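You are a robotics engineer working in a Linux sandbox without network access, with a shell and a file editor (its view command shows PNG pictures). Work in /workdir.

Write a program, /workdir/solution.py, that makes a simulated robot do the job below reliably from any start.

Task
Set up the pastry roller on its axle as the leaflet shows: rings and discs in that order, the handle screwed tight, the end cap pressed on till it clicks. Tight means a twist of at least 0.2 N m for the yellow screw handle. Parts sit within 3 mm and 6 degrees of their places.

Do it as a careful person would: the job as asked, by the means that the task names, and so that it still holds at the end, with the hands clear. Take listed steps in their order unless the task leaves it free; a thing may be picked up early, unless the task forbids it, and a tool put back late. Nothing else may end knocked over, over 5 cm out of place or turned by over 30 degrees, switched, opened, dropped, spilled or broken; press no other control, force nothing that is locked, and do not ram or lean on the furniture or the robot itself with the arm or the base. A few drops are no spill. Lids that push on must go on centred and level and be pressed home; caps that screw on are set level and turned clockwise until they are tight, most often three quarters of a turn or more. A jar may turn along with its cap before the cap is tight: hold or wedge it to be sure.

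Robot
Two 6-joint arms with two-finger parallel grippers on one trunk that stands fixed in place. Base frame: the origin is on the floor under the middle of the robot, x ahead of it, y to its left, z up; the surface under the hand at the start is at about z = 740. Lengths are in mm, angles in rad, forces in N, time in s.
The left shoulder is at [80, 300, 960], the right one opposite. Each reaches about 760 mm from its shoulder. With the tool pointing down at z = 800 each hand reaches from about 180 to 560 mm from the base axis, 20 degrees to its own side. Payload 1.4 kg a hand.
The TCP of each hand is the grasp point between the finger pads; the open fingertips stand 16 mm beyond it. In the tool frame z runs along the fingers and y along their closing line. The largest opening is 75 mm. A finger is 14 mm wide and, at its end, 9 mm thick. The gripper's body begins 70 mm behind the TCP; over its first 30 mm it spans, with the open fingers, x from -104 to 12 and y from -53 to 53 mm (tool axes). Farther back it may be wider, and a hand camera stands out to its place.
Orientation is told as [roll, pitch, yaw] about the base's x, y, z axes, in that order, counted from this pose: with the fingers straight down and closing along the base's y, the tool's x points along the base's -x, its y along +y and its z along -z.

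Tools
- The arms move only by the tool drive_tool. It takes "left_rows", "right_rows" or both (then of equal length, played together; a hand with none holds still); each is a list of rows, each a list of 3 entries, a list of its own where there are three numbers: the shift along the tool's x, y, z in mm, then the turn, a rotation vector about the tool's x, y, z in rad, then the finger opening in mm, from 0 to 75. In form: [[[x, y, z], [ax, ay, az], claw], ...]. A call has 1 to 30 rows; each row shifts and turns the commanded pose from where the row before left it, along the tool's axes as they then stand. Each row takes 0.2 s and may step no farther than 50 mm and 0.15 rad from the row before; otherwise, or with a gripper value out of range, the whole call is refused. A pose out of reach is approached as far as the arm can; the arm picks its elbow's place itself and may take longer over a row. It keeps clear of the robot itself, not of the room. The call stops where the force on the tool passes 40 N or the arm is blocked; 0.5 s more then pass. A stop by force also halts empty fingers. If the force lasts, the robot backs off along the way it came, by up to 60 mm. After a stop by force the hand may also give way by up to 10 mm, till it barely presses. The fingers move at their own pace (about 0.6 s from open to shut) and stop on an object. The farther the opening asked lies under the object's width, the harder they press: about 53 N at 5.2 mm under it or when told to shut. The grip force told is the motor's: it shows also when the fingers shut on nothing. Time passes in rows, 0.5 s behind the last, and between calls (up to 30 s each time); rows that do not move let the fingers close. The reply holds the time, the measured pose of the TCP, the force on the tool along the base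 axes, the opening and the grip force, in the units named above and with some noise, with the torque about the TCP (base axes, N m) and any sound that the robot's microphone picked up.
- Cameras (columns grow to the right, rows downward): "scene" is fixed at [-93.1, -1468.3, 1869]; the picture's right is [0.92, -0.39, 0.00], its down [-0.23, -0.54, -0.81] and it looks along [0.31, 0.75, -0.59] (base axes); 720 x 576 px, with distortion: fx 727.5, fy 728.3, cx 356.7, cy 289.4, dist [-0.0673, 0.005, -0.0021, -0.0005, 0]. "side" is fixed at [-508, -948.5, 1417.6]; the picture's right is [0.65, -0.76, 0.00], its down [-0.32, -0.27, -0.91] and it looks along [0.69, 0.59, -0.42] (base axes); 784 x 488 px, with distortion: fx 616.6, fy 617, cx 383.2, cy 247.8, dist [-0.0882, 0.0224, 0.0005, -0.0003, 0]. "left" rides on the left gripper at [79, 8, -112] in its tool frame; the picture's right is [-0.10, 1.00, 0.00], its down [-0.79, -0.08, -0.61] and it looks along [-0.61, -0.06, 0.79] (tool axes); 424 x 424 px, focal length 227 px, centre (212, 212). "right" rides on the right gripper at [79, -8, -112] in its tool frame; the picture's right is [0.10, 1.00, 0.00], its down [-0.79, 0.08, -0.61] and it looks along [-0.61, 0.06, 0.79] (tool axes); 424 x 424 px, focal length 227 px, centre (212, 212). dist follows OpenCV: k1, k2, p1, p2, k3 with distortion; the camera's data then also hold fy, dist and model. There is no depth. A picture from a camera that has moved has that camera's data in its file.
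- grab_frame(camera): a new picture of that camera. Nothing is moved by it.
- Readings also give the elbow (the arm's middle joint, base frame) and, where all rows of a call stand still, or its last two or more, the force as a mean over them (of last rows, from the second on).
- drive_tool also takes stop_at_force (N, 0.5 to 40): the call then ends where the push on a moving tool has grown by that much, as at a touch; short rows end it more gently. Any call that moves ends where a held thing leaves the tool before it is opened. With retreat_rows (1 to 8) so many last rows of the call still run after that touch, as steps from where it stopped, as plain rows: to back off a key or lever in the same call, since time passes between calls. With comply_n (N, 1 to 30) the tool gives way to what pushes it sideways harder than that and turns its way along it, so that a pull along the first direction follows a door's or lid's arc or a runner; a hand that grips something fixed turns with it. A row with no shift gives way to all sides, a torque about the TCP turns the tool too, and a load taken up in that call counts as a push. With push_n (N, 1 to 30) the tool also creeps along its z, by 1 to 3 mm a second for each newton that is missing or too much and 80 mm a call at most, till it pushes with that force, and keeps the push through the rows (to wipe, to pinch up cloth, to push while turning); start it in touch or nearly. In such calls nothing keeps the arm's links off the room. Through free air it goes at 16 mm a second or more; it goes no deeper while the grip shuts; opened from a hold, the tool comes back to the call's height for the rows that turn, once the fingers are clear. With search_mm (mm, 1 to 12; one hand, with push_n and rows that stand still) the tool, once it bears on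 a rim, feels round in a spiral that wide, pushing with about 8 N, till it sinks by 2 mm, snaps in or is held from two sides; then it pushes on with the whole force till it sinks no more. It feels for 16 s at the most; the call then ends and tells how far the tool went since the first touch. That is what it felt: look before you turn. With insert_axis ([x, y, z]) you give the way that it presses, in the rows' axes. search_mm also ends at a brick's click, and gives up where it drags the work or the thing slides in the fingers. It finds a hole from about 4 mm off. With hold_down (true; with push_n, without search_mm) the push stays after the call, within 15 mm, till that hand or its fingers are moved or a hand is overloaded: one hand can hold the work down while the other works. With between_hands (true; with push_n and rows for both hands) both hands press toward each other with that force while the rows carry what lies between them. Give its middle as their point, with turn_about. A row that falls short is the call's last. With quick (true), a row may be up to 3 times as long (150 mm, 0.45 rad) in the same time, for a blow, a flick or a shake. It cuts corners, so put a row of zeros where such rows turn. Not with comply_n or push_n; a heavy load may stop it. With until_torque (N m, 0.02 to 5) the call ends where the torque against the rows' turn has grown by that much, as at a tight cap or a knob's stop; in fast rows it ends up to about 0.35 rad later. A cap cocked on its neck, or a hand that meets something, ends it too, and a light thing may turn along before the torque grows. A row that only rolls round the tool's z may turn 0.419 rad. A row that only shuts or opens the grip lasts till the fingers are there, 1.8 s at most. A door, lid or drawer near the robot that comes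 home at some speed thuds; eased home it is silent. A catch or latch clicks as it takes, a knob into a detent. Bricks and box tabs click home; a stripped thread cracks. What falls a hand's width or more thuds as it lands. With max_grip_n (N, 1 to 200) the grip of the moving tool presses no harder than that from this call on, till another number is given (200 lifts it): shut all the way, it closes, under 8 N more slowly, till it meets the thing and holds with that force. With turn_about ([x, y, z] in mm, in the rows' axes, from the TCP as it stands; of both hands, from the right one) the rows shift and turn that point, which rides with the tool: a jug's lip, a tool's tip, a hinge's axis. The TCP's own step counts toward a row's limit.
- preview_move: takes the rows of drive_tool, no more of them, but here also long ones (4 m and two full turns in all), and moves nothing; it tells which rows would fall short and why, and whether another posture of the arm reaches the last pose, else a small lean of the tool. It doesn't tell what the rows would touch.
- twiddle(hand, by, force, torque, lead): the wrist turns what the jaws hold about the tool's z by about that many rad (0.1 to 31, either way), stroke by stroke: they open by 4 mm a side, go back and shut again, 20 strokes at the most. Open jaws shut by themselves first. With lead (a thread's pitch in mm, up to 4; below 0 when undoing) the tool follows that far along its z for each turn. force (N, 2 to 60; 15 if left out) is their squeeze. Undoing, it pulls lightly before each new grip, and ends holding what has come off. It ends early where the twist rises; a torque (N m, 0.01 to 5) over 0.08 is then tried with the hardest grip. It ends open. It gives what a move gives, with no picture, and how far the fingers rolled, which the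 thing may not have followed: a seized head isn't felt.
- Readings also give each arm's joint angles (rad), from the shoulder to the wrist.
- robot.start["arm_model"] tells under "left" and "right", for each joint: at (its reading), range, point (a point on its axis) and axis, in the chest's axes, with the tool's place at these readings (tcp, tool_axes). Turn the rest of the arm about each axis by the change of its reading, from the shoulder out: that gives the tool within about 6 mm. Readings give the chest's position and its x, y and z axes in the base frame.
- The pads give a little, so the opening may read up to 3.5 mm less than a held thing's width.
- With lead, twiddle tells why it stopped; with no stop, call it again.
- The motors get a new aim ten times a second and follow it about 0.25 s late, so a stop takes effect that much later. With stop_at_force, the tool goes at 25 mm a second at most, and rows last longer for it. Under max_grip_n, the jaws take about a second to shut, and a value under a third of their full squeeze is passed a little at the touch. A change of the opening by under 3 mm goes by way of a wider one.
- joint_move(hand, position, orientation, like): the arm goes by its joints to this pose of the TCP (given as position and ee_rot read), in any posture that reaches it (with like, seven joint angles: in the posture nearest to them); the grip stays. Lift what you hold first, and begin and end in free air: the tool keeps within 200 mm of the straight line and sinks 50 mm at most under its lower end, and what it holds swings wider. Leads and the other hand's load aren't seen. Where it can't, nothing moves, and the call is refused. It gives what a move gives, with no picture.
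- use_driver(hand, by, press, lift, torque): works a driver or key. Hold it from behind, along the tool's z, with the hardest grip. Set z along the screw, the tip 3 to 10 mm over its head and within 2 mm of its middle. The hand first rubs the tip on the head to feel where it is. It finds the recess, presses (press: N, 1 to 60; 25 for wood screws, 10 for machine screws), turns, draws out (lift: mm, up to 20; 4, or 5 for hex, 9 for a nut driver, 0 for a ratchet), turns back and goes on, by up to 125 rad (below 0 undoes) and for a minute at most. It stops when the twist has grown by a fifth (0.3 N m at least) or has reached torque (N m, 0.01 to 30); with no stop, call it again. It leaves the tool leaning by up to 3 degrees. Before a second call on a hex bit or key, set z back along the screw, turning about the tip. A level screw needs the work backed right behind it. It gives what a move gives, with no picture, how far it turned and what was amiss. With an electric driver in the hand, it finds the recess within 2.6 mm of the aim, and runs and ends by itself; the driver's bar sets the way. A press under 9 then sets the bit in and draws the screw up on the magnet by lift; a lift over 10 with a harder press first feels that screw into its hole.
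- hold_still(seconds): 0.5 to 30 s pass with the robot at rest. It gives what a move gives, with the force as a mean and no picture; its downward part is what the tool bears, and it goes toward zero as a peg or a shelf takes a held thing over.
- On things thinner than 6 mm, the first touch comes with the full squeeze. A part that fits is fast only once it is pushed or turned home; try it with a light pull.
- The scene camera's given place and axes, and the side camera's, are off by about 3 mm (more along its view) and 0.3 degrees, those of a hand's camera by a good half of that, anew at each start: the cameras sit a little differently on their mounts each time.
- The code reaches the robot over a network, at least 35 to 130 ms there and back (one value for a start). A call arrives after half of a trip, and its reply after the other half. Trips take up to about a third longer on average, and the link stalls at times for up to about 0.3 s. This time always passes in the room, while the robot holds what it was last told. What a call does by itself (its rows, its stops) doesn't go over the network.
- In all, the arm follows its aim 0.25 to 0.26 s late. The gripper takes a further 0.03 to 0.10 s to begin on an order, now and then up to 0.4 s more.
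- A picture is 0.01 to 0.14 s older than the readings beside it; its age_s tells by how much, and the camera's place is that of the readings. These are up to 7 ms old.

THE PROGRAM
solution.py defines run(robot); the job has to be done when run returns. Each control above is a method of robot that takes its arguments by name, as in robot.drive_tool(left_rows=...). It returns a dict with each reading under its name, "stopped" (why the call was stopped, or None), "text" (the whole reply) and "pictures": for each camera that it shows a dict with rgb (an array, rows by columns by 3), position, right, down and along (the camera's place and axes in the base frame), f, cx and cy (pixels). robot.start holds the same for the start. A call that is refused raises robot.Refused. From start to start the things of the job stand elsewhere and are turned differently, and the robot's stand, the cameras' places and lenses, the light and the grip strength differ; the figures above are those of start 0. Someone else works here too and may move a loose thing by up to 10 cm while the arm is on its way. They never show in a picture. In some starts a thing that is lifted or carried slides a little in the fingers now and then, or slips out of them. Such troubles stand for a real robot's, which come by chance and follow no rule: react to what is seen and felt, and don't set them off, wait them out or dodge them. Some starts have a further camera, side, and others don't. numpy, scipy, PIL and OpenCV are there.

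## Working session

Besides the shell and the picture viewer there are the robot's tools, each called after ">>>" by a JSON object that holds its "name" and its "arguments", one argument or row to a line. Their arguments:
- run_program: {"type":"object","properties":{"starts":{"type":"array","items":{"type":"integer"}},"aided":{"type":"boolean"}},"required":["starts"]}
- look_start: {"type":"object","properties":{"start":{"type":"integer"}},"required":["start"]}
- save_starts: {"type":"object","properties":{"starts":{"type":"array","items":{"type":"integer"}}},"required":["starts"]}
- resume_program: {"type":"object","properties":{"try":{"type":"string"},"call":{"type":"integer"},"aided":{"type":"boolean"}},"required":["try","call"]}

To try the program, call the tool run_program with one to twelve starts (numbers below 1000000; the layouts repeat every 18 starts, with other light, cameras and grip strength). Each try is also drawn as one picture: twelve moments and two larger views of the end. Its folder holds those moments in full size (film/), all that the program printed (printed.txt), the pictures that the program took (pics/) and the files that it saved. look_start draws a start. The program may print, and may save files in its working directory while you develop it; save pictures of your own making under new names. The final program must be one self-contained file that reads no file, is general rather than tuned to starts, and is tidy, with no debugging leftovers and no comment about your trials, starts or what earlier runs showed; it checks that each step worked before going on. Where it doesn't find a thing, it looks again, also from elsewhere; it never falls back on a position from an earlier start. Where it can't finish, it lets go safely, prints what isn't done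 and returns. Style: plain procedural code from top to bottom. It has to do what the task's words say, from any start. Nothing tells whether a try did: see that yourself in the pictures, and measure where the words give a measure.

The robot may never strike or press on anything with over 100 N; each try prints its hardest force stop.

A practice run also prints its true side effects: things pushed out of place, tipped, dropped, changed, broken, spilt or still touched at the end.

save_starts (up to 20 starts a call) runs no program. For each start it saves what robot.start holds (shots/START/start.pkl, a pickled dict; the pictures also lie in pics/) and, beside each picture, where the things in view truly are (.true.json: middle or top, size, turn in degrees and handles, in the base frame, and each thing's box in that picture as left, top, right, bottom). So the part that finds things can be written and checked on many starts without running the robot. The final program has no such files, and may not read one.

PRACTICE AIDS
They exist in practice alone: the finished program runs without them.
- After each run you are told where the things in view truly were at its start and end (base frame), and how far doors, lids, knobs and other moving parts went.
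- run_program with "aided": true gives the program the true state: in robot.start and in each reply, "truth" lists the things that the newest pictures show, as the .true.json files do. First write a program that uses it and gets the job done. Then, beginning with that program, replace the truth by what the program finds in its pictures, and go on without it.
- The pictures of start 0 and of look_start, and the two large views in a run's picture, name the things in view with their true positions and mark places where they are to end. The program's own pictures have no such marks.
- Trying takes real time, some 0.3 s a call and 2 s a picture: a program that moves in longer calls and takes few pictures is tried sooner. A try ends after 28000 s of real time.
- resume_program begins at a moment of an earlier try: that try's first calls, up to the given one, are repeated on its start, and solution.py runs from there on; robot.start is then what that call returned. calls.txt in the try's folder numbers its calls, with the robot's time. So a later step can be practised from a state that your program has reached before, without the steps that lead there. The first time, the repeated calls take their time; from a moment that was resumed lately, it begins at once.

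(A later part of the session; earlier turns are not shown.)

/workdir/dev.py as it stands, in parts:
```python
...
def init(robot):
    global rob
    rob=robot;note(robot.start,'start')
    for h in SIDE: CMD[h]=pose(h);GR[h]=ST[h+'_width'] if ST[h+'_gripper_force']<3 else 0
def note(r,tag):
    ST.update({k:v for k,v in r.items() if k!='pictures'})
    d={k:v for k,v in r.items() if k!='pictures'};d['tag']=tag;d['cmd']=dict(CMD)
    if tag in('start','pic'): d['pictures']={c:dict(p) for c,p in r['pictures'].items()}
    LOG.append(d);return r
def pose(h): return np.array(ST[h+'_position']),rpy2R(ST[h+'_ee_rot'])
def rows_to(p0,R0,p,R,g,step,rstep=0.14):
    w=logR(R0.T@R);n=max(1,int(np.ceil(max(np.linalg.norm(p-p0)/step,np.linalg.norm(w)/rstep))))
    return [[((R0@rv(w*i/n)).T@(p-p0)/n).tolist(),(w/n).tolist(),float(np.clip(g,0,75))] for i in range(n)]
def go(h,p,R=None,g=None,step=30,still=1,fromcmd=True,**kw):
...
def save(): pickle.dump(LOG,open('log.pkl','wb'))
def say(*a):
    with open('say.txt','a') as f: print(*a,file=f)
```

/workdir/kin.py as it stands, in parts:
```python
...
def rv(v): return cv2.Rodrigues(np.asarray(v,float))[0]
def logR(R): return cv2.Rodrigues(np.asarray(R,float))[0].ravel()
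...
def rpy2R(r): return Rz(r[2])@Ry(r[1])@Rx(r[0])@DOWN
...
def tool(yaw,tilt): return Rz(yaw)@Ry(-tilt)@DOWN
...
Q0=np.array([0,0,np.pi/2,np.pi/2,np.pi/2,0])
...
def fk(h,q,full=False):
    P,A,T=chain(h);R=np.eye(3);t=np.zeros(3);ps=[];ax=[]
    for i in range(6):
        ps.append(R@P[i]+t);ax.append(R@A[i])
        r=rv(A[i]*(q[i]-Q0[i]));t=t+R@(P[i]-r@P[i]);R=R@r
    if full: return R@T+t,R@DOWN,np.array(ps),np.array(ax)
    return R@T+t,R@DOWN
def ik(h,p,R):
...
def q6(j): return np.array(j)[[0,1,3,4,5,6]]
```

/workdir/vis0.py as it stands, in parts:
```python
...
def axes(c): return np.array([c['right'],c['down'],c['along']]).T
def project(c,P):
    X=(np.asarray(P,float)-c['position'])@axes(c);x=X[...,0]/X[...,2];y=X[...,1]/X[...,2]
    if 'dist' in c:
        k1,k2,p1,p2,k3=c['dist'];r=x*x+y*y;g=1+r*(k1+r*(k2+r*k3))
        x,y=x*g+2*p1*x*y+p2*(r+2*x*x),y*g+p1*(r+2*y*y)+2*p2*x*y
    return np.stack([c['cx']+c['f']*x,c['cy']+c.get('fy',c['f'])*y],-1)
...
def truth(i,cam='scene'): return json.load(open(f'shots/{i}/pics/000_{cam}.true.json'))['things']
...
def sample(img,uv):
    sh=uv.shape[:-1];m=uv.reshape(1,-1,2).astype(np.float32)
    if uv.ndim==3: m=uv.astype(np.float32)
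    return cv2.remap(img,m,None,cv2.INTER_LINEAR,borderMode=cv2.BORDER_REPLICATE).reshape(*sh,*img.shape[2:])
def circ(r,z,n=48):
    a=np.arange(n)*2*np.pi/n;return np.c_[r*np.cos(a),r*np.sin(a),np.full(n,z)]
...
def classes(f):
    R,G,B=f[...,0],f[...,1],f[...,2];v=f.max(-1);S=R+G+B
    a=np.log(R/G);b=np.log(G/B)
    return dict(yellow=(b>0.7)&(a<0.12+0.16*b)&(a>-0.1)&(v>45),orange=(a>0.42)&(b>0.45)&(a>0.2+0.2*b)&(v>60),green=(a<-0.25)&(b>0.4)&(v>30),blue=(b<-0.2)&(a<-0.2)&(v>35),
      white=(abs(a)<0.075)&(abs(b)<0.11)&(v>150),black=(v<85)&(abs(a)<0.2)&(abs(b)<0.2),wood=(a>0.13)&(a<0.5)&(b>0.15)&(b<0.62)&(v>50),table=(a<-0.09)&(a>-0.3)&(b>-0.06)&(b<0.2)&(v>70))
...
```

```bash
cd /workdir; python3 - <<'E'
s=open('cal.py').read()
s=s.replace("""    x=np.zeros(6)
    for L in(20,14,8,4,3,2.5):""","""    x=np.zeros(6);g=np.arange(-0.18,0.181,0.015);G=np.array([[a,b,d] for a in g for b in g for d in g[4:-4:2]])@axes(c).T
    sc=np.zeros(len(G));Rs=np.array([rv(w) for w in G]);bl=classes(f)
    for n,P in O:
        if n=='wood': continue
        m=P.mean(0);Q=m+circ(16,0,6)-c['position'];Q=np.einsum('pj,gjk->gpk',Q,Rs)+c['position']
        if (m-c['position'])@c['along']<40: continue
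        uv=project(c,Q);sc+=(sample(cv2.GaussianBlur(bl[n].astype(np.float32),(0,0),2),uv)*((uv>0)&(uv<423)).all(-1)*(uv[...,1]<240)).mean(1)*(0.6 if n=='white' else 1)
    x[3:]=G[np.argmax(sc)]
    for L in(14,10,8,4,3,2.5):""").replace("*(L>5)*30","*(1 if L>5 else 0.01)")
open('cal.py','w').write(s)
E
time python3 cal.py
```

```text
0 right [-12.2    7.39   3.15] [ 2.34 -4.75  2.41] [0.27 0.3  0.36] 0.37 474 {'white': -0.5, 'yellow': 0.27, 'wood': 0.3, 'orange': 0.12, 'green': 0.42}
0 right [-6.58 -7.15 -2.15] [-0.7  -7.61  3.32] [0.81 0.6  0.82] 0.44 580 {'white': -0.44, 'yellow': 0.13, 'wood': 0.35, 'orange': 0.42, 'green': 0.21, 'blue': 2.35}
0 right [-15.13   5.7    0.63] [ 2.25 -5.27  2.66] [0.55 0.56 0.56] 0.39 636 {'white': -0.21, 'yellow': -0.1, 'wood': 0.41, 'orange': 0.15, 'green': 0.4, 'blue': 0.03}
0 right [-13.11  -0.47  -3.7 ] [ 0.78 -6.46  2.79] [1.65 1.27 0.84] 0.3 318 {'white': -0.41, 'yellow': -0.01, 'wood': 0.29, 'orange': 0.21, 'green': 0.21}
8 right [ 11.86 -13.94   0.51] [-5.15  1.36  0.12] [0.51 0.55 0.91] 0.37 549 {'white': -0.4, 'yellow': -0.03, 'wood': 0.49, 'orange': 0.4, 'blue': -0.16}
8 right [  9.43 -14.22   0.63] [-4.03  2.96  0.09] [0.6  0.62 0.76] 0.52 407 {'white': 0.13, 'yellow': -0.05, 'wood': 0.48, 'orange': 0.24, 'blue': -0.35}
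8 right [ 16.29 -16.25  -1.59] [-5.87  1.12 -0.13] [0.21 0.24 0.3 ] 0.46 554 {'white': -0.39, 'yellow': -0.49, 'wood': 0.4, 'orange': 0.41, 'blue': 0.51}
8 left [1.2  6.47 1.38] [ 3.57  0.22 -1.02] [0.75 1.18 1.14] 0.44 463 {'white': -0.19, 'yellow': -0.17, 'wood': 0.43, 'orange': 0.46, 'blue': -0.1}
8 left [ 2.25 -0.23  1.37] [ 2.87  0.81 -0.33] [0.34 0.44 0.43] 0.52 339 {'white': -0.16, 'yellow': 0.13, 'orange': 0.51, 'blue': 0.05}
8 left [7.71 5.27 4.29] [ 2.43  1.59 -1.28] [1.06 0.84 0.82] 0.42 495 {'white': -0.17, 'yellow': 0.1, 'wood': 0.33, 'orange': 0.48, 'blue': 0.09}
15 right [ 0.03 -3.56 -1.05] [-1.8  -1.52  0.51] [0.53 0.43 0.64] 0.24 544 {'white': -0.42, 'yellow': 0.11, 'wood': 0.11, 'orange': 0.44, 'green': 0.31, 'blue': 0.14}
15 right [-0.67 -1.66 -3.57] [-2.01 -1.61  1.09] [0.29 0.33 0.27] 0.39 655 {'white': -0.32, 'yellow': -0.31, 'wood': 0.29, 'orange': 0.49, 'green': 0.41, 'blue': 0.12}
15 right [-1.34  0.14  1.29] [-1.66 -1.71  1.16] [0.6  0.56 0.49] 0.26 596 {'white': -0.59, 'yellow': -0.01, 'wood': 0.14, 'blue': -0.01}
15 left [-0.38  3.24  2.96] [-0.85  0.99  0.26] [0.38 0.44 0.32] 0.34 645 {'white': -0.29, 'yellow': -0.36, 'wood': 0.13, 'orange': 0.69, 'green': 0.4, 'blue': 0.17}
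15 left [1.06 3.88 1.44] [-1.27  0.68  0.5 ] [0.36 0.43 0.17] 0.37 643 {'white': -0.47, 'yellow': -0.26, 'wood': 0.33, 'green': 0.37, 'blue': 0.03}
15 left [ 2.47  3.08 -0.94] [-1.17  1.08  0.2 ] [0.51 0.52 0.4 ] 0.42 439 {'white': -0.31, 'yellow': 0.02, 'wood': 0.21, 'orange': 0.74, 'green': 0.58}
real	0m57.047s
user	0m55.899s
sys	0m0.862s
```

```bash
cd /workdir; cat > cal2.py <<'E'
from vis0 import *
from scipy.optimize import least_squares
out=pickle.load(open('cal.pkl','rb'))
def prep(s,h):
    D=[]
    for o in out:
        if o['s']!=s or o['h']!=h or o['n']<300 or o['md']>0.6 or o['sd'][:3].max()>1.3: continue
        c=o['cam'];d=o['d'];p=np.array(d[h+'_position']);R=rpy2R(d[h+'_ee_rot'])
        q=q6(d[h+'_joint angles']);qp=q6(o['prev'][h+'_joint angles'])
        Rc=axes(c);U,_,V=np.linalg.svd(Rc);Rc=U@V
        D.append(dict(q=q,dq=np.sign(q-qp),p=p,R=R,C=c['position'],Rc=Rc,Ct=c['position']+o['x'][:3],Rt=rv(o['x'][3:])@Rc,sd=o['sd'],x=o['x']))
    return D
def grav(h,q):
    p,R,ps,ax=fk(h,q,True)
    com=[(ps[1]+ps[2])/2,(ps[2]+ps[3])/2,(ps[3]+ps[4])/2,ps[4],p+R@[-40,0,-90]];m=[1.4,1.0,0.45,0.4,0.75]
    return np.array([sum(ax[j]@np.cross(com[k]-ps[j],[0,0,-9.81*m[k]]) for k in range(max(j-1,0),5)) for j in range(6)])/1000
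def cols(h,d,terms):
    p,R,ps,ax=fk(h,d['q'],True);C=d['C'];J=np.array([np.r_[np.cross(ax[i],C-ps[i]),ax[i]] for i in range(6)]).T
    rot=np.array([np.r_[np.cross(a,C-p),a] for a in R.T]).T
    T=dict(trot=rot,ttr=np.vstack([R,np.zeros((3,3))]),off=J,gain=J*(d['q']-Q0),grav=(J*grav(h,d['q']))[:,1:],back=J*d['dq'],sin=np.c_[J*np.sin(d['q']),J*np.cos(d['q'])],
      sin2=np.c_[J*np.sin(2*d['q']),J*np.cos(2*d['q'])],gs=(J*np.sign(grav(h,d['q'])))[:,3:],
      btr=np.vstack([np.eye(3),np.zeros((3,3))]),brot=np.array([np.r_[np.cross(a,C-ps[0]),a] for a in np.eye(3)[:2]]).T,
      len=np.array([np.r_[(ps[i+1]-ps[i])/np.linalg.norm(ps[i+1]-ps[i]),0,0,0] for i in(1,2)]).T)
    return [T[t] for t in terms]
if __name__=='__main__':
 for s,h in[(0,'right'),(8,'right'),(8,'left'),(15,'right'),(15,'left')]:
    D=prep(s,h);print('==',s,h,len(D))
    Y=np.array([np.r_[d['R'].T@(d['Ct']+d['Rt']@d['Rc'].T@(d['p']-d['C'])-d['p']),np.degrees(d['R'].T@d['x'][3:])] for d in D]);print('tcp err in tool frame',Y.mean(0),Y.std(0))
    for terms in(['trot','ttr'],['off','ttr'],['off','trot','ttr'],['off','trot','ttr','grav'],['off','trot','ttr','back'],['off','trot','ttr','gain'],['off','trot','ttr','btr','brot','len'],['off','trot','ttr','gain','grav','back']):
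        W=np.array([1,1,1,300,300,300.]);A=np.vstack([np.hstack(cols(h,d,terms))*W[:,None] for d in D]);y=np.concatenate([d['x']*W for d in D])
        sc=np.abs(A).max(0)+1e-9;k=np.linalg.solve((A/sc).T@(A/sc)+1e-4*np.eye(A.shape[1]),(A/sc).T@y)/sc
        r=(y-A@k).reshape(-1,6)/W;print(terms,r.std(0)*[1,1,1,57,57,57])
E
python3 cal2.py
```

```text
== 0 right 35
tcp err in tool frame [-1.33  3.43 -7.94  0.76 -5.23 -3.29] [5.61 5.2  5.82 3.75 1.56 2.01]
['trot', 'ttr'] [3.52 6.56 6.66 3.78 0.89 0.3 ]
['off', 'ttr'] [3.06 5.33 7.92 0.27 0.22 0.15]
['off', 'trot', 'ttr'] [3.02 5.34 7.84 0.26 0.2  0.15]
['off', 'trot', 'ttr', 'grav'] [2.9  5.78 4.04 0.42 0.49 0.27]
['off', 'trot', 'ttr', 'back'] [2.95 5.32 7.41 0.29 0.32 0.22]
['off', 'trot', 'ttr', 'gain'] [2.59 4.6  4.73 0.4  0.58 0.5 ]
['off', 'trot', 'ttr', 'btr', 'brot', 'len'] [0.78 0.97 1.   0.14 0.19 0.15]
['off', 'trot', 'ttr', 'gain', 'grav', 'back'] [2.78 4.69 2.92 0.37 0.45 0.5 ]
== 8 right 24
tcp err in tool frame [ 12.37 -17.44   3.2    0.92   4.08  -0.72] [8.52 7.6  6.26 2.75 1.36 1.96]
['trot', 'ttr'] [8.33 4.83 2.79 1.45 2.93 0.21]
['off', 'ttr'] [1.65 2.81 3.2  0.25 0.6  0.25]
['off', 'trot', 'ttr'] [1.57 2.55 3.13 0.27 0.32 0.24]
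['off', 'trot', 'ttr', 'grav'] [1.46 2.48 2.43 0.35 0.32 0.22]
['off', 'trot', 'ttr', 'back'] [1.47 2.56 2.52 0.31 0.33 0.19]
['off', 'trot', 'ttr', 'gain'] [1.68 2.31 2.52 0.32 0.32 0.24]
['off', 'trot', 'ttr', 'btr', 'brot', 'len'] [0.84 0.84 1.25 0.15 0.14 0.17]
['off', 'trot', 'ttr', 'gain', 'grav', 'back'] [1.52 2.03 2.12 0.32 0.36 0.16]
== 8 left 22
tcp err in tool frame [ 1.71  5.42  0.07 -1.24  1.79  1.49] [3.73 2.85 1.76 1.46 1.36 0.75]
['trot', 'ttr'] [1.92 2.75 2.09 0.81 1.58 0.29]
['off', 'ttr'] [1.71 2.13 1.42 0.19 0.2  0.2 ]
['off', 'trot', 'ttr'] [1.7  2.13 1.45 0.18 0.19 0.2 ]
['off', 'trot', 'ttr', 'grav'] [1.69 2.07 1.23 0.21 0.19 0.17]
['off', 'trot', 'ttr', 'back'] [1.62 1.78 1.32 0.2  0.2  0.19]
['off', 'trot', 'ttr', 'gain'] [1.57 1.91 1.25 0.22 0.21 0.21]
['off', 'trot', 'ttr', 'btr', 'brot', 'len'] [1.31 1.14 1.02 0.15 0.19 0.19]
['off', 'trot', 'ttr', 'gain', 'grav', 'back'] [1.52 1.6  1.17 0.23 0.19 0.16]
== 15 right 25
tcp err in tool frame [ 3.87 -2.61  1.54  1.3   0.57 -1.66] [1.35 2.07 1.49 0.61 1.23 0.44]
['trot', 'ttr'] [1.79 1.55 2.56 0.78 0.92 0.23]
['off', 'ttr'] [1.69 1.02 1.38 0.21 0.13 0.33]
['off', 'trot', 'ttr'] [1.69 1.   1.35 0.21 0.13 0.33]
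['off', 'trot', 'ttr', 'grav'] [1.67 1.01 1.34 0.2  0.14 0.33]
['off', 'trot', 'ttr', 'back'] [1.72 0.98 1.35 0.2  0.13 0.3 ]
['off', 'trot', 'ttr', 'gain'] [1.66 0.97 1.34 0.19 0.11 0.34]
['off', 'trot', 'ttr', 'btr', 'brot', 'len'] [1.04 0.88 0.61 0.13 0.1  0.19]
['off', 'trot', 'ttr', 'gain', 'grav', 'back'] [1.67 1.   1.3  0.17 0.12 0.31]
== 15 left 26
tcp err in tool frame [ 2.23  1.38 -1.2   0.57  0.39 -0.16] [1.59 1.89 1.04 0.59 0.7  0.25]
['trot', 'ttr'] [1.94 0.88 1.27 0.72 0.36 0.18]
['off', 'ttr'] [1.36 0.87 1.06 0.26 0.24 0.17]
['off', 'trot', 'ttr'] [1.35 0.88 1.02 0.24 0.19 0.16]
['off', 'trot', 'ttr', 'grav'] [1.12 0.89 0.92 0.23 0.19 0.16]
['off', 'trot', 'ttr', 'back'] [1.3  0.71 0.98 0.23 0.18 0.07]
['off', 'trot', 'ttr', 'gain'] [1.14 0.81 1.05 0.24 0.2  0.16]
['off', 'trot', 'ttr', 'btr', 'brot', 'len'] [0.75 0.84 0.88 0.16 0.18 0.16]
['off', 'trot', 'ttr', 'gain', 'grav', 'back'] [0.92 0.64 0.82 0.22 0.19 0.06]
```

```bash
cd /workdir; cat > cal3.py <<'E'
from cal2 import *
PR=dict(off=0.05,trot=0.005,ttr=2.5,btr=20,brot=0.02,len=3,grav=0.003,back=0.002,gain=0.005,gs=0.003,sin=0.005,sin2=0.003)
base=['off','trot','ttr','btr']
for s,h in[(0,'right'),(8,'right'),(8,'left'),(15,'right'),(15,'left')]:
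    D=prep(s,h);print('==',s,h,len(D))
    for ex in([],['brot'],['len'],['grav'],['back'],['gain'],['sin2'],['back','grav'],['back','grav','gain'],['back','grav','brot','len']):
        terms=base+ex;A=[];y=[]
        for d in D:
            # express at the board, where the fit is well determined
            B=np.array(truth(s)[3]['centre'])-d['C'];S=np.eye(6);S[:3,3:]=np.array([[0,B[2],-B[1]],[-B[2],0,B[0]],[B[1],-B[0],0]])
            W=np.diag([1/.5]*3+[1/0.0025]*3)@S
            A.append(W@np.hstack(cols(h,d,terms)));y.append(W@d['x'])
        sz=[c.shape[1] for c in cols(h,D[0],terms)];pr=np.concatenate([[PR[t]]*n for t,n in zip(terms,sz)])
        A=np.vstack(A)*pr;y=np.concatenate(y);H=A.T@A+np.eye(len(pr));k=np.linalg.solve(H,A.T@y)
        r=(y-A@k).reshape(-1,6);print(ex,r.std(0)*[.5,.5,.5,.143,.143,.143],'ev %.0f'%((r**2).sum()+k@k+np.linalg.slogdet(H)[1]))
    k=np.split(k*pr,np.cumsum(sz)[:-1]);print({t:v*(1 if t in('ttr','btr','len') else 57.3) for t,v in zip(terms,k)})
E
python3 cal3.py | sed 's/array//g'
```

```text
== 0 right 35
[] [0.83 1.08 0.96 0.21 0.18 0.15] ev 682
['brot'] [0.74 0.96 0.97 0.15 0.19 0.15] ev 607
['len'] [0.7  1.01 0.92 0.21 0.18 0.15] ev 633
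['grav'] [0.83 1.   0.85 0.2  0.14 0.15] ev 621
['back'] [0.84 0.9  0.83 0.21 0.17 0.12] ev 616
['gain'] [0.71 0.92 0.81 0.2  0.15 0.15] ev 575
['sin2'] [0.72 0.9  0.82 0.21 0.14 0.14] ev 582
['back', 'grav'] [0.77 0.85 0.77 0.2  0.14 0.12] ev 565
['back', 'grav', 'gain'] [0.65 0.79 0.78 0.2  0.14 0.13] ev 545
['back', 'grav', 'brot', 'len'] [0.6  0.73 0.77 0.12 0.15 0.12] ev 482
{'off': ([ 0.24, -0.16,  1.14, -6.4 , -0.31, -2.8 ]), 'trot': ([-0.  , -0.16, -0.04]), 'ttr': ([-0.02,  1.23,  1.62]), 'btr': ([-27.91,  -1.33,   0.67]), 'back': ([-0.11,  0.01,  0.02,  0.01, -0.07, -0.02]), 'grav': ([ 0.03, -0.19,  0.24,  0.37, -0.  ]), 'brot': ([ 0.03, -0.71]), 'len': ([2.96, 1.44])}
== 8 right 24
[] [1.23 1.16 1.38 0.19 0.27 0.22] ev 820
['brot'] [0.93 1.07 0.84 0.15 0.16 0.17] ev 480
['len'] [1.24 1.17 1.37 0.19 0.27 0.22] ev 825
['grav'] [1.21 1.18 1.38 0.2  0.26 0.22] ev 824
['back'] [0.86 0.99 1.23 0.19 0.25 0.16] ev 649
['gain'] [1.18 1.21 1.35 0.2  0.26 0.21] ev 824
['sin2'] [1.25 1.13 1.32 0.19 0.26 0.22] ev 825
['back', 'grav'] [0.85 1.   1.23 0.19 0.25 0.16] ev 659
['back', 'grav', 'gain'] [0.82 1.03 1.19 0.18 0.25 0.16] ev 660
['back', 'grav', 'brot', 'len'] [0.4  0.84 0.73 0.16 0.14 0.1 ] ev 368
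{'off': ([-0.16,  2.45, -0.44,  4.95,  0.86, -0.69]), 'trot': ([-0.08, -0.02, -0.03]), 'ttr': ([-2.88,  1.93, -4.65]), 'btr': ([21.13, -2.8 , -6.13]), 'back': ([-0.12, -0.06, -0.01, -0.  , -0.  , -0.03]), 'grav': ([-0.  ,  0.02, -0.  ,  0.15, -0.  ]), 'brot': ([ 0.96, -1.8 ]), 'len': ([0.16, 1.11])}
== 8 left 22
[] [1.04 1.25 0.7  0.18 0.2  0.2 ] ev 502
['brot'] [0.98 1.09 0.67 0.15 0.23 0.2 ] ev 471
['len'] [0.91 1.08 0.68 0.18 0.2  0.2 ] ev 450
['grav'] [1.03 1.21 0.63 0.18 0.19 0.2 ] ev 494
['back'] [0.73 0.71 0.6  0.18 0.18 0.19] ev 365
['gain'] [0.89 0.96 0.61 0.18 0.19 0.21] ev 438
['sin2'] [0.82 0.9  0.62 0.18 0.18 0.22] ev 432
['back', 'grav'] [0.71 0.6  0.56 0.19 0.17 0.19] ev 355
['back', 'grav', 'gain'] [0.61 0.53 0.57 0.19 0.16 0.18] ev 344
['back', 'grav', 'brot', 'len'] [0.57 0.45 0.53 0.14 0.19 0.17] ev 324
{'off': ([ 0.81,  0.46, -0.82,  2.19,  2.34, -0.96]), 'trot': ([-0.04, -0.08, -0.  ]), 'ttr': ([-0.01,  1.2 , -0.14]), 'btr': ([ 6.47, -0.44, -2.32]), 'back': ([-0.18, -0.04,  0.02, -0.02, -0.07, -0.04]), 'grav': ([ 0.04,  0.14,  0.11,  0.28, -0.  ]), 'brot': ([-0.28, -0.65]), 'len': ([2.82, 1.53])}
== 15 right 25
[] [1.3  0.9  1.16 0.23 0.14 0.29] ev 768
['brot'] [1.08 0.93 0.68 0.14 0.11 0.21] ev 455
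['len'] [1.17 0.95 1.14 0.23 0.14 0.29] ev 752
['grav'] [1.26 0.87 1.09 0.21 0.18 0.29] ev 744
['back'] [0.95 0.84 1.12 0.22 0.16 0.25] ev 669
['gain'] [1.23 0.87 1.12 0.2  0.17 0.28] ev 734
['sin2'] [1.16 0.81 1.13 0.18 0.2  0.22] ev 675
['back', 'grav'] [0.9  0.82 1.06 0.19 0.19 0.25] ev 642
['back', 'grav', 'gain'] [0.87 0.81 1.06 0.18 0.19 0.24] ev 633
['back', 'grav', 'brot', 'len'] [0.39 0.73 0.57 0.12 0.11 0.14] ev 318
{'off': ([ 0.65,  0.74, -0.03,  0.69,  1.16, -0.6 ]), 'trot': ([-0.06, -0.03, -0.  ]), 'ttr': ([-0.17, -0.33, -0.78]), 'btr': ([ 2.61, -3.4 , -2.84]), 'back': ([-0.13, -0.01,  0.03,  0.04, -0.02, -0.03]), 'grav': ([ 0.03, -0.05,  0.19,  0.21, -0.  ]), 'brot': ([ 0.  , -1.17]), 'len': ([1.57, 0.75])}
== 15 left 26
[] [0.72 0.95 0.77 0.26 0.2  0.16] ev 503
['brot'] [0.65 0.86 0.57 0.17 0.18 0.16] ev 387
['len'] [0.69 0.9  0.76 0.26 0.2  0.16] ev 494
['grav'] [0.76 0.92 0.71 0.25 0.18 0.16] ev 491
['back'] [0.75 0.53 0.66 0.25 0.18 0.07] ev 408
['gain'] [0.72 0.85 0.73 0.25 0.19 0.17] ev 497
['sin2'] [0.67 0.84 0.74 0.26 0.19 0.17] ev 499
['back', 'grav'] [0.74 0.53 0.64 0.24 0.18 0.07] ev 406
['back', 'grav', 'gain'] [0.7  0.47 0.6  0.24 0.18 0.08] ev 404
['back', 'grav', 'brot', 'len'] [0.54 0.45 0.49 0.16 0.16 0.08] ev 310
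{'off': ([-0.39,  0.43, -0.8 ,  0.42, -1.53, -0.05]), 'trot': ([ 0.12, -0.09,  0.  ]), 'ttr': ([ 0.69,  0.02, -2.41]), 'btr': ([ 1.39,  2.9 , -2.89]), 'back': ([-0.17,  0.03,  0.02, -0.02, -0.08, -0.06]), 'grav': ([ 0.04,  0.2 , -0.03,  0.07,  0.  ]), 'brot': ([ 0.14, -0.96]), 'len': ([1.94, 1.51])}
```

```bash
cd /workdir; cat > fr.py <<'E'
from vis0 import *
for s,h in[(0,'right'),(8,'right'),(8,'left'),(15,'right'),(15,'left')]:
    L=[d for d in pickle.load(open(f'runs/004_start{s}/log.pkl','rb')) if d['tag'] in('go','start')]
    E=[];Dq=[];Q=[]
    for a,b in zip(L[:-1],L[1:]):
        if not a['cmd'] or np.allclose(a['cmd'][h][0],b['cmd'][h][0]): continue
        q=ik(h,np.array(b[h+'_position']),rpy2R(b[h+'_ee_rot']));qc=ik(h,*b['cmd'][h]);qa=ik(h,*a['cmd'][h])
        if qc is None or qa is None: break
        p0,R0=a['cmd'][h];p1,R1=b['cmd'][h];qm=ik(h,p0+(p1-p0)*0.85,R0@rv(0.85*logR(R0.T@R1)))
        E.append((q-qc)*1000);Dq.append(qc-qm);Q.append(q)
    E=np.array(E);Dq=np.array(Dq);print(s,h)
    for sg in(1,-1): print('  ',' | '.join('%5.1f %4.1f'%(np.median(E[Dq[:,j]*sg>0.004,j]),E[Dq[:,j]*sg>0.004,j].std()) for j in range(6)))
E
python3 fr.py
```

```text
0 right
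    -5.3  2.8 | -12.2  5.4 |  -7.1  7.0 |  -6.3  6.2 |  -8.4  3.4 | -11.1  4.1
     1.0  2.9 |   6.8  3.0 |  12.9  7.5 |   2.8  4.8 |   4.4  3.6 |   3.9  5.2
8 right
    -2.4  2.9 | -13.3  4.8 |  -9.2  5.4 |  -6.5  9.0 |  -8.3  3.0 |  -7.0  1.9
     5.3  3.0 |  12.3  3.0 |  13.9  8.4 |   9.3  4.2 |   7.0  2.6 |   4.8  3.3
8 left
    -5.3  2.6 | -13.0  5.0 |  -7.8  3.1 |  -9.5  4.2 | -12.0  3.7 |  -9.7  2.7
     2.9  2.2 |   7.5  4.6 |  12.9  4.6 |   7.3  4.7 |   6.3  2.1 |   5.9  3.6
15 right
    -3.0  4.8 |  -9.4 10.5 | -11.1  7.2 |  -6.2  9.6 |  -7.3  4.5 |  -6.8  5.3
     6.5  6.8 |  14.0  6.8 |  10.6 13.2 |   6.6  7.5 |  10.5  4.2 |   6.5  5.8
15 left
    -4.0  8.4 | -11.1 20.7 |  -6.8  5.0 |  -9.6 66.3 |  -8.1  3.3 | -10.2 10.2
     1.8  7.2 |   9.6  8.7 |  16.6 90.6 |   1.6  5.7 |   2.8  4.6 |   6.0  6.2
```

```bash
cd /workdir; cat > solution.py <<'E'
import sys,os,time,json
sys.path.insert(0,'/workdir')
from dev import *
def run(robot):
    init(robot);h='right'
    p=np.array([500,-130,1000.]);R=tool(0.4,0.55)
    go(h,[330,-130,1040],tool(0.4,0.3));go(h,p,R);q0=ik(h,p,R)
    def step(d,tag,still=0):
        go(h,*fk(h,q0+np.array(d)/1000),still=still);say(tag,np.array(d)[1],np.round((ik(h,*pose(h))-q0)*1000,1).tolist(),ST[h+'_wrist_force'])
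    for d in list(range(0,31,3))+list(range(27,-22,-3))+[-21,-21]: step([d]*6,'#')
    for k in range(3):
      for a in (25,-25):
        step([a]*6,'#big',1)
    # decaying dither
    for k in range(2):
      for amp in (1.0,1.5):
        step([30*(-1)**k]*6,'#away',1)
        dl=np.array([4,11,11,7,8,7.5])*amp;rows=[];p0,R0=CMD[h]
        for a in (2.2,-2,1.8,-1.6,1.45,-1.3,1.15,-1,0.85,-0.7,0):
            p1,R1=fk(h,q0+a*dl/1000);rows+=rows_to(p0,R0,p1,R1,75,50);p0,R0=p1,R1
        CMD[h]=(p0,R0);note(robot.drive_tool(right_rows=rows),'d');say('#dith',amp,np.round((ik(h,*pose(h))-q0)*1000,1).tolist(),pose(h)[0]-p)
    r=robot.preview_move(right_rows=rows_to(*CMD[h],np.array([200,-100,800.]),tool(0.4,0.55),75,100,1));say(r['text']);say([k for k in r])
    save()
E
```

```text
(no output)
```

>>> {"name": "run_program", "arguments": {
  "starts": [2]
}}

```text
start 2: the program ran to its end; ended at 54 s after 47 calls; force stops 0; side effects: none; picture: runs/005_start2/film.png
truly, at the start (base frame, mm): white guide ring middle [455.0, -4.0, 761.0], turned -40.0 degrees; yellow fluted disc middle [268.0, 42.0, 761.0], turned -40.0 degrees; orange ribbed ring middle [716.0, -43.0, 749.0], turned -180.0 degrees; yellow fluted disc middle [389.0, 52.0, 761.0], turned -40.0 degrees; green dotted ring middle [631.0, -115.0, 749.0], turned -90.0 degrees; yellow fluted disc middle [510.0, 62.0, 761.0], turned -40.0 degrees; blue grooved ring middle [520.0, 187.0, 749.0], turned -17.0 degrees; yellow fluted disc middle [333.0, -14.0, 761.0], turned -40.0 degrees; white guide ring middle [380.0, 173.0, 761.0], turned -40.0 degrees; yellow screw handle middle [416.0, 293.0, 772.0], turned 58.0 degrees; black end cap middle [513.0, -174.0, 749.0],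 turned -75.0 degrees; wooden peg board middle [389.0, 52.0, 751.0], turned -40.0 degrees; roller axle middle [509.0, -102.0, 844.0], turned -45.0 degrees; yellow pineapple cookie middle [164.0, 249.0, 757.0], turned -45.0 degrees; brown cocoa cookie middle [211.0, 296.0, 757.0], turned -45.0 degrees; brown cocoa cookie middle [117.0, 202.0, 757.0], turned -45.0 degrees
truly, at the end (base frame, mm): white guide ring middle [455.0, -4.0, 761.0], turned -40.0 degrees; yellow fluted disc middle [268.0, 42.0, 761.0], turned -40.0 degrees; orange ribbed ring middle [716.0, -43.0, 749.0], turned -180.0 degrees; yellow fluted disc middle [389.0, 52.0, 761.0], turned -40.0 degrees; green dotted ring middle [631.0, -115.0, 749.0], turned -90.0 degrees; yellow fluted disc middle [510.0, 62.0, 761.0], turned -40.0 degrees; blue grooved ring middle [520.0, 187.0, 749.0], turned -17.0 degrees; yellow fluted disc middle [333.0, -14.0, 761.0], turned -40.0 degrees; white guide ring middle [380.0, 173.0, 761.0], turned -40.0 degrees; yellow screw handle middle [416.0, 293.0, 772.0], turned 58.0 degrees; black end cap middle [513.0, -174.0, 749.0], turned -75.0 degrees; roller axle middle [509.0, -102.0, 844.0], turned -45.0 degrees; wooden peg board middle [389.0, 52.0, 751.0], turned -40.0 degrees; yellow pineapple cookie middle [164.0, 249.0, 757.0], turned -45.0 degrees; brown cocoa cookie middle [211.0, 296.0, 757.0], turned -45.0 degrees; brown cocoa cookie middle [117.0, 202.0, 757.0], turned -45.0 degrees
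```

```bash
cd /workdir; grep -v '^go' runs/005_start2/say.txt
```

```text
# 0 [5.1, -10.8, 9.8, 12.7, 7.5, 8.5] [-2.6, -0.4, -1.4]
# 3 [5.7, -9.8, 8.4, 5.2, 7.7, 9.1] [2.9, 1.5, 0.8]
# 6 [6.3, -7.1, 9.5, 4.4, 8.5, 10.4] [-2.7, -0.3, -0.9]
# 9 [10.1, -3.2, 8.5, 5.5, 12.6, 10.2] [-0.7, 0.3, -0.6]
# 12 [10.4, 4.1, 7.3, 11.3, 10.9, 8.6] [-0.6, -0.7, 0.9]
# 15 [10.0, 6.3, 10.1, 15.5, 8.9, 8.2] [-2.3, -0.8, 0.0]
# 18 [15.0, 7.1, 16.6, 15.0, 13.0, 11.5] [-1.0, -0.8, 0.2]
# 21 [18.4, 12.1, 20.6, 21.0, 16.3, 17.0] [0.9, 0.2, 0.5]
# 24 [19.4, 16.2, 19.8, 21.7, 15.9, 16.1] [-0.1, -1.6, -0.3]
# 27 [22.9, 15.1, 26.7, 20.9, 19.5, 22.7] [0.8, -0.3, 0.8]
# 30 [25.4, 18.6, 29.0, 25.1, 19.6, 26.7] [-0.8, -0.9, -0.4]
# 27 [25.5, 19.9, 26.9, 27.9, 20.7, 26.7] [-1.8, -1.5, -1.4]
# 24 [25.1, 21.8, 20.3, 29.7, 21.5, 26.4] [-3.3, -2.0, -2.3]
# 21 [22.8, 19.8, 20.8, 25.1, 20.8, 27.0] [-1.1, -0.7, -1.2]
# 18 [21.4, 20.3, 19.3, 26.1, 20.2, 25.8] [-1.3, -1.0, 0.1]
# 15 [19.5, 21.0, 15.7, 23.0, 18.9, 17.9] [-3.0, -0.3, -1.4]
# 12 [17.5, 20.7, 13.9, 19.0, 18.8, 19.7] [-3.4, -0.3, -0.3]
# 9 [14.2, 20.0, 10.5, 13.2, 14.2, 13.4] [1.4, 0.4, 0.3]
# 6 [11.2, 19.0, 9.5, 11.1, 13.6, 12.6] [1.0, 1.0, -0.2]
# 3 [9.8, 18.2, 6.3, 9.2, 13.4, 8.8] [2.5, 1.7, 1.0]
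# 0 [5.1, 14.3, 3.2, 5.3, 6.7, 4.9] [-1.6, -1.3, -2.3]
# -3 [4.0, 12.7, 1.3, 4.8, 6.6, 4.8] [-0.4, 0.2, -1.1]
# -6 [-1.2, 9.3, -5.0, -0.4, 3.5, -1.1] [2.6, 1.8, 0.7]
# -9 [-3.8, 6.4, -4.1, -2.3, 1.5, -4.1] [2.7, 0.4, 0.4]
# -12 [-9.5, 2.4, -7.3, -9.0, -5.4, -4.4] [-0.3, 0.6, -0.6]
# -15 [-11.5, 2.3, -12.5, -8.5, -8.2, -8.5] [-0.8, 0.0, -1.2]
# -18 [-12.9, 1.9, -15.2, -10.3, -9.3, -12.9] [0.8, 0.3, 0.2]
# -21 [-17.1, -0.9, -22.6, -9.0, -13.2, -19.5] [-1.0, 0.0, -1.6]
# -21 [-17.1, -0.9, -22.6, -9.0, -13.2, -19.5] [0.1, 0.7, -1.0]
# -21 [-17.1, -0.9, -23.1, -8.6, -13.2, -19.5] [0.8, 0.3, 0.0]
#big 25 [21.7, 12.0, 11.3, 18.4, 18.4, 17.4] [-0.3, -0.4, 0.5]
#big -25 [-19.9, -7.2, -9.5, -18.5, -17.8, -20.1] [0.4, -1.0, -1.1]
#big 25 [23.8, 7.1, 19.4, 13.1, 22.3, 19.2] [0.3, -0.7, 0.2]
#big -25 [-21.3, -6.0, -16.1, -15.2, -17.9, -17.1] [-0.4, 0.7, -0.9]
#big 25 [23.9, 14.3, 16.1, 18.3, 21.0, 20.1] [-0.4, -0.4, -0.2]
#big -25 [-20.2, -5.0, -13.9, -15.4, -16.7, -17.1] [0.4, 0.6, -1.0]
#away 30 [29.1, 18.1, 22.5, 24.1, 27.5, 24.6] [-1.7, -1.5, 0.3]
#dith 1.0 [1.9, 5.3, -5.0, 3.7, 3.6, 2.4] [ 0.2  0.5 -1. ]
#away 30 [29.5, 18.1, 18.9, 27.6, 26.2, 24.1] [0.1, 0.4, 0.0]
#dith 1.5 [0.6, 0.7, -7.6, 3.8, 0.2, 0.6] [0.5 0.5 1.9]
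#away -30 [-25.8, -6.3, -26.7, -17.0, -24.2, -27.8] [0.0, 0.0, -0.1]
#dith 1.0 [0.6, 11.2, -9.2, 12.0, 0.7, 0.3] [-0.5  0.  -3. ]
#away -30 [-24.8, -8.5, -27.5, -13.2, -20.9, -24.5] [0.3, -0.3, -1.5]
#dith 1.5 [0.3, 2.9, -6.4, 7.5, -0.2, 1.1] [-0.4  0.1  0.2]
right hand would fall short: row 4 (row 4: the arm would meet the robot's body; short by 29.0 mm and 0.0 rad; no clear posture reaches the last pose from here; it does with the tool turned by [-0.209, 0.489, 0.0] rad about the base axes)
['stopped', 'text', 'right hand would fall short', 'pictures']
```

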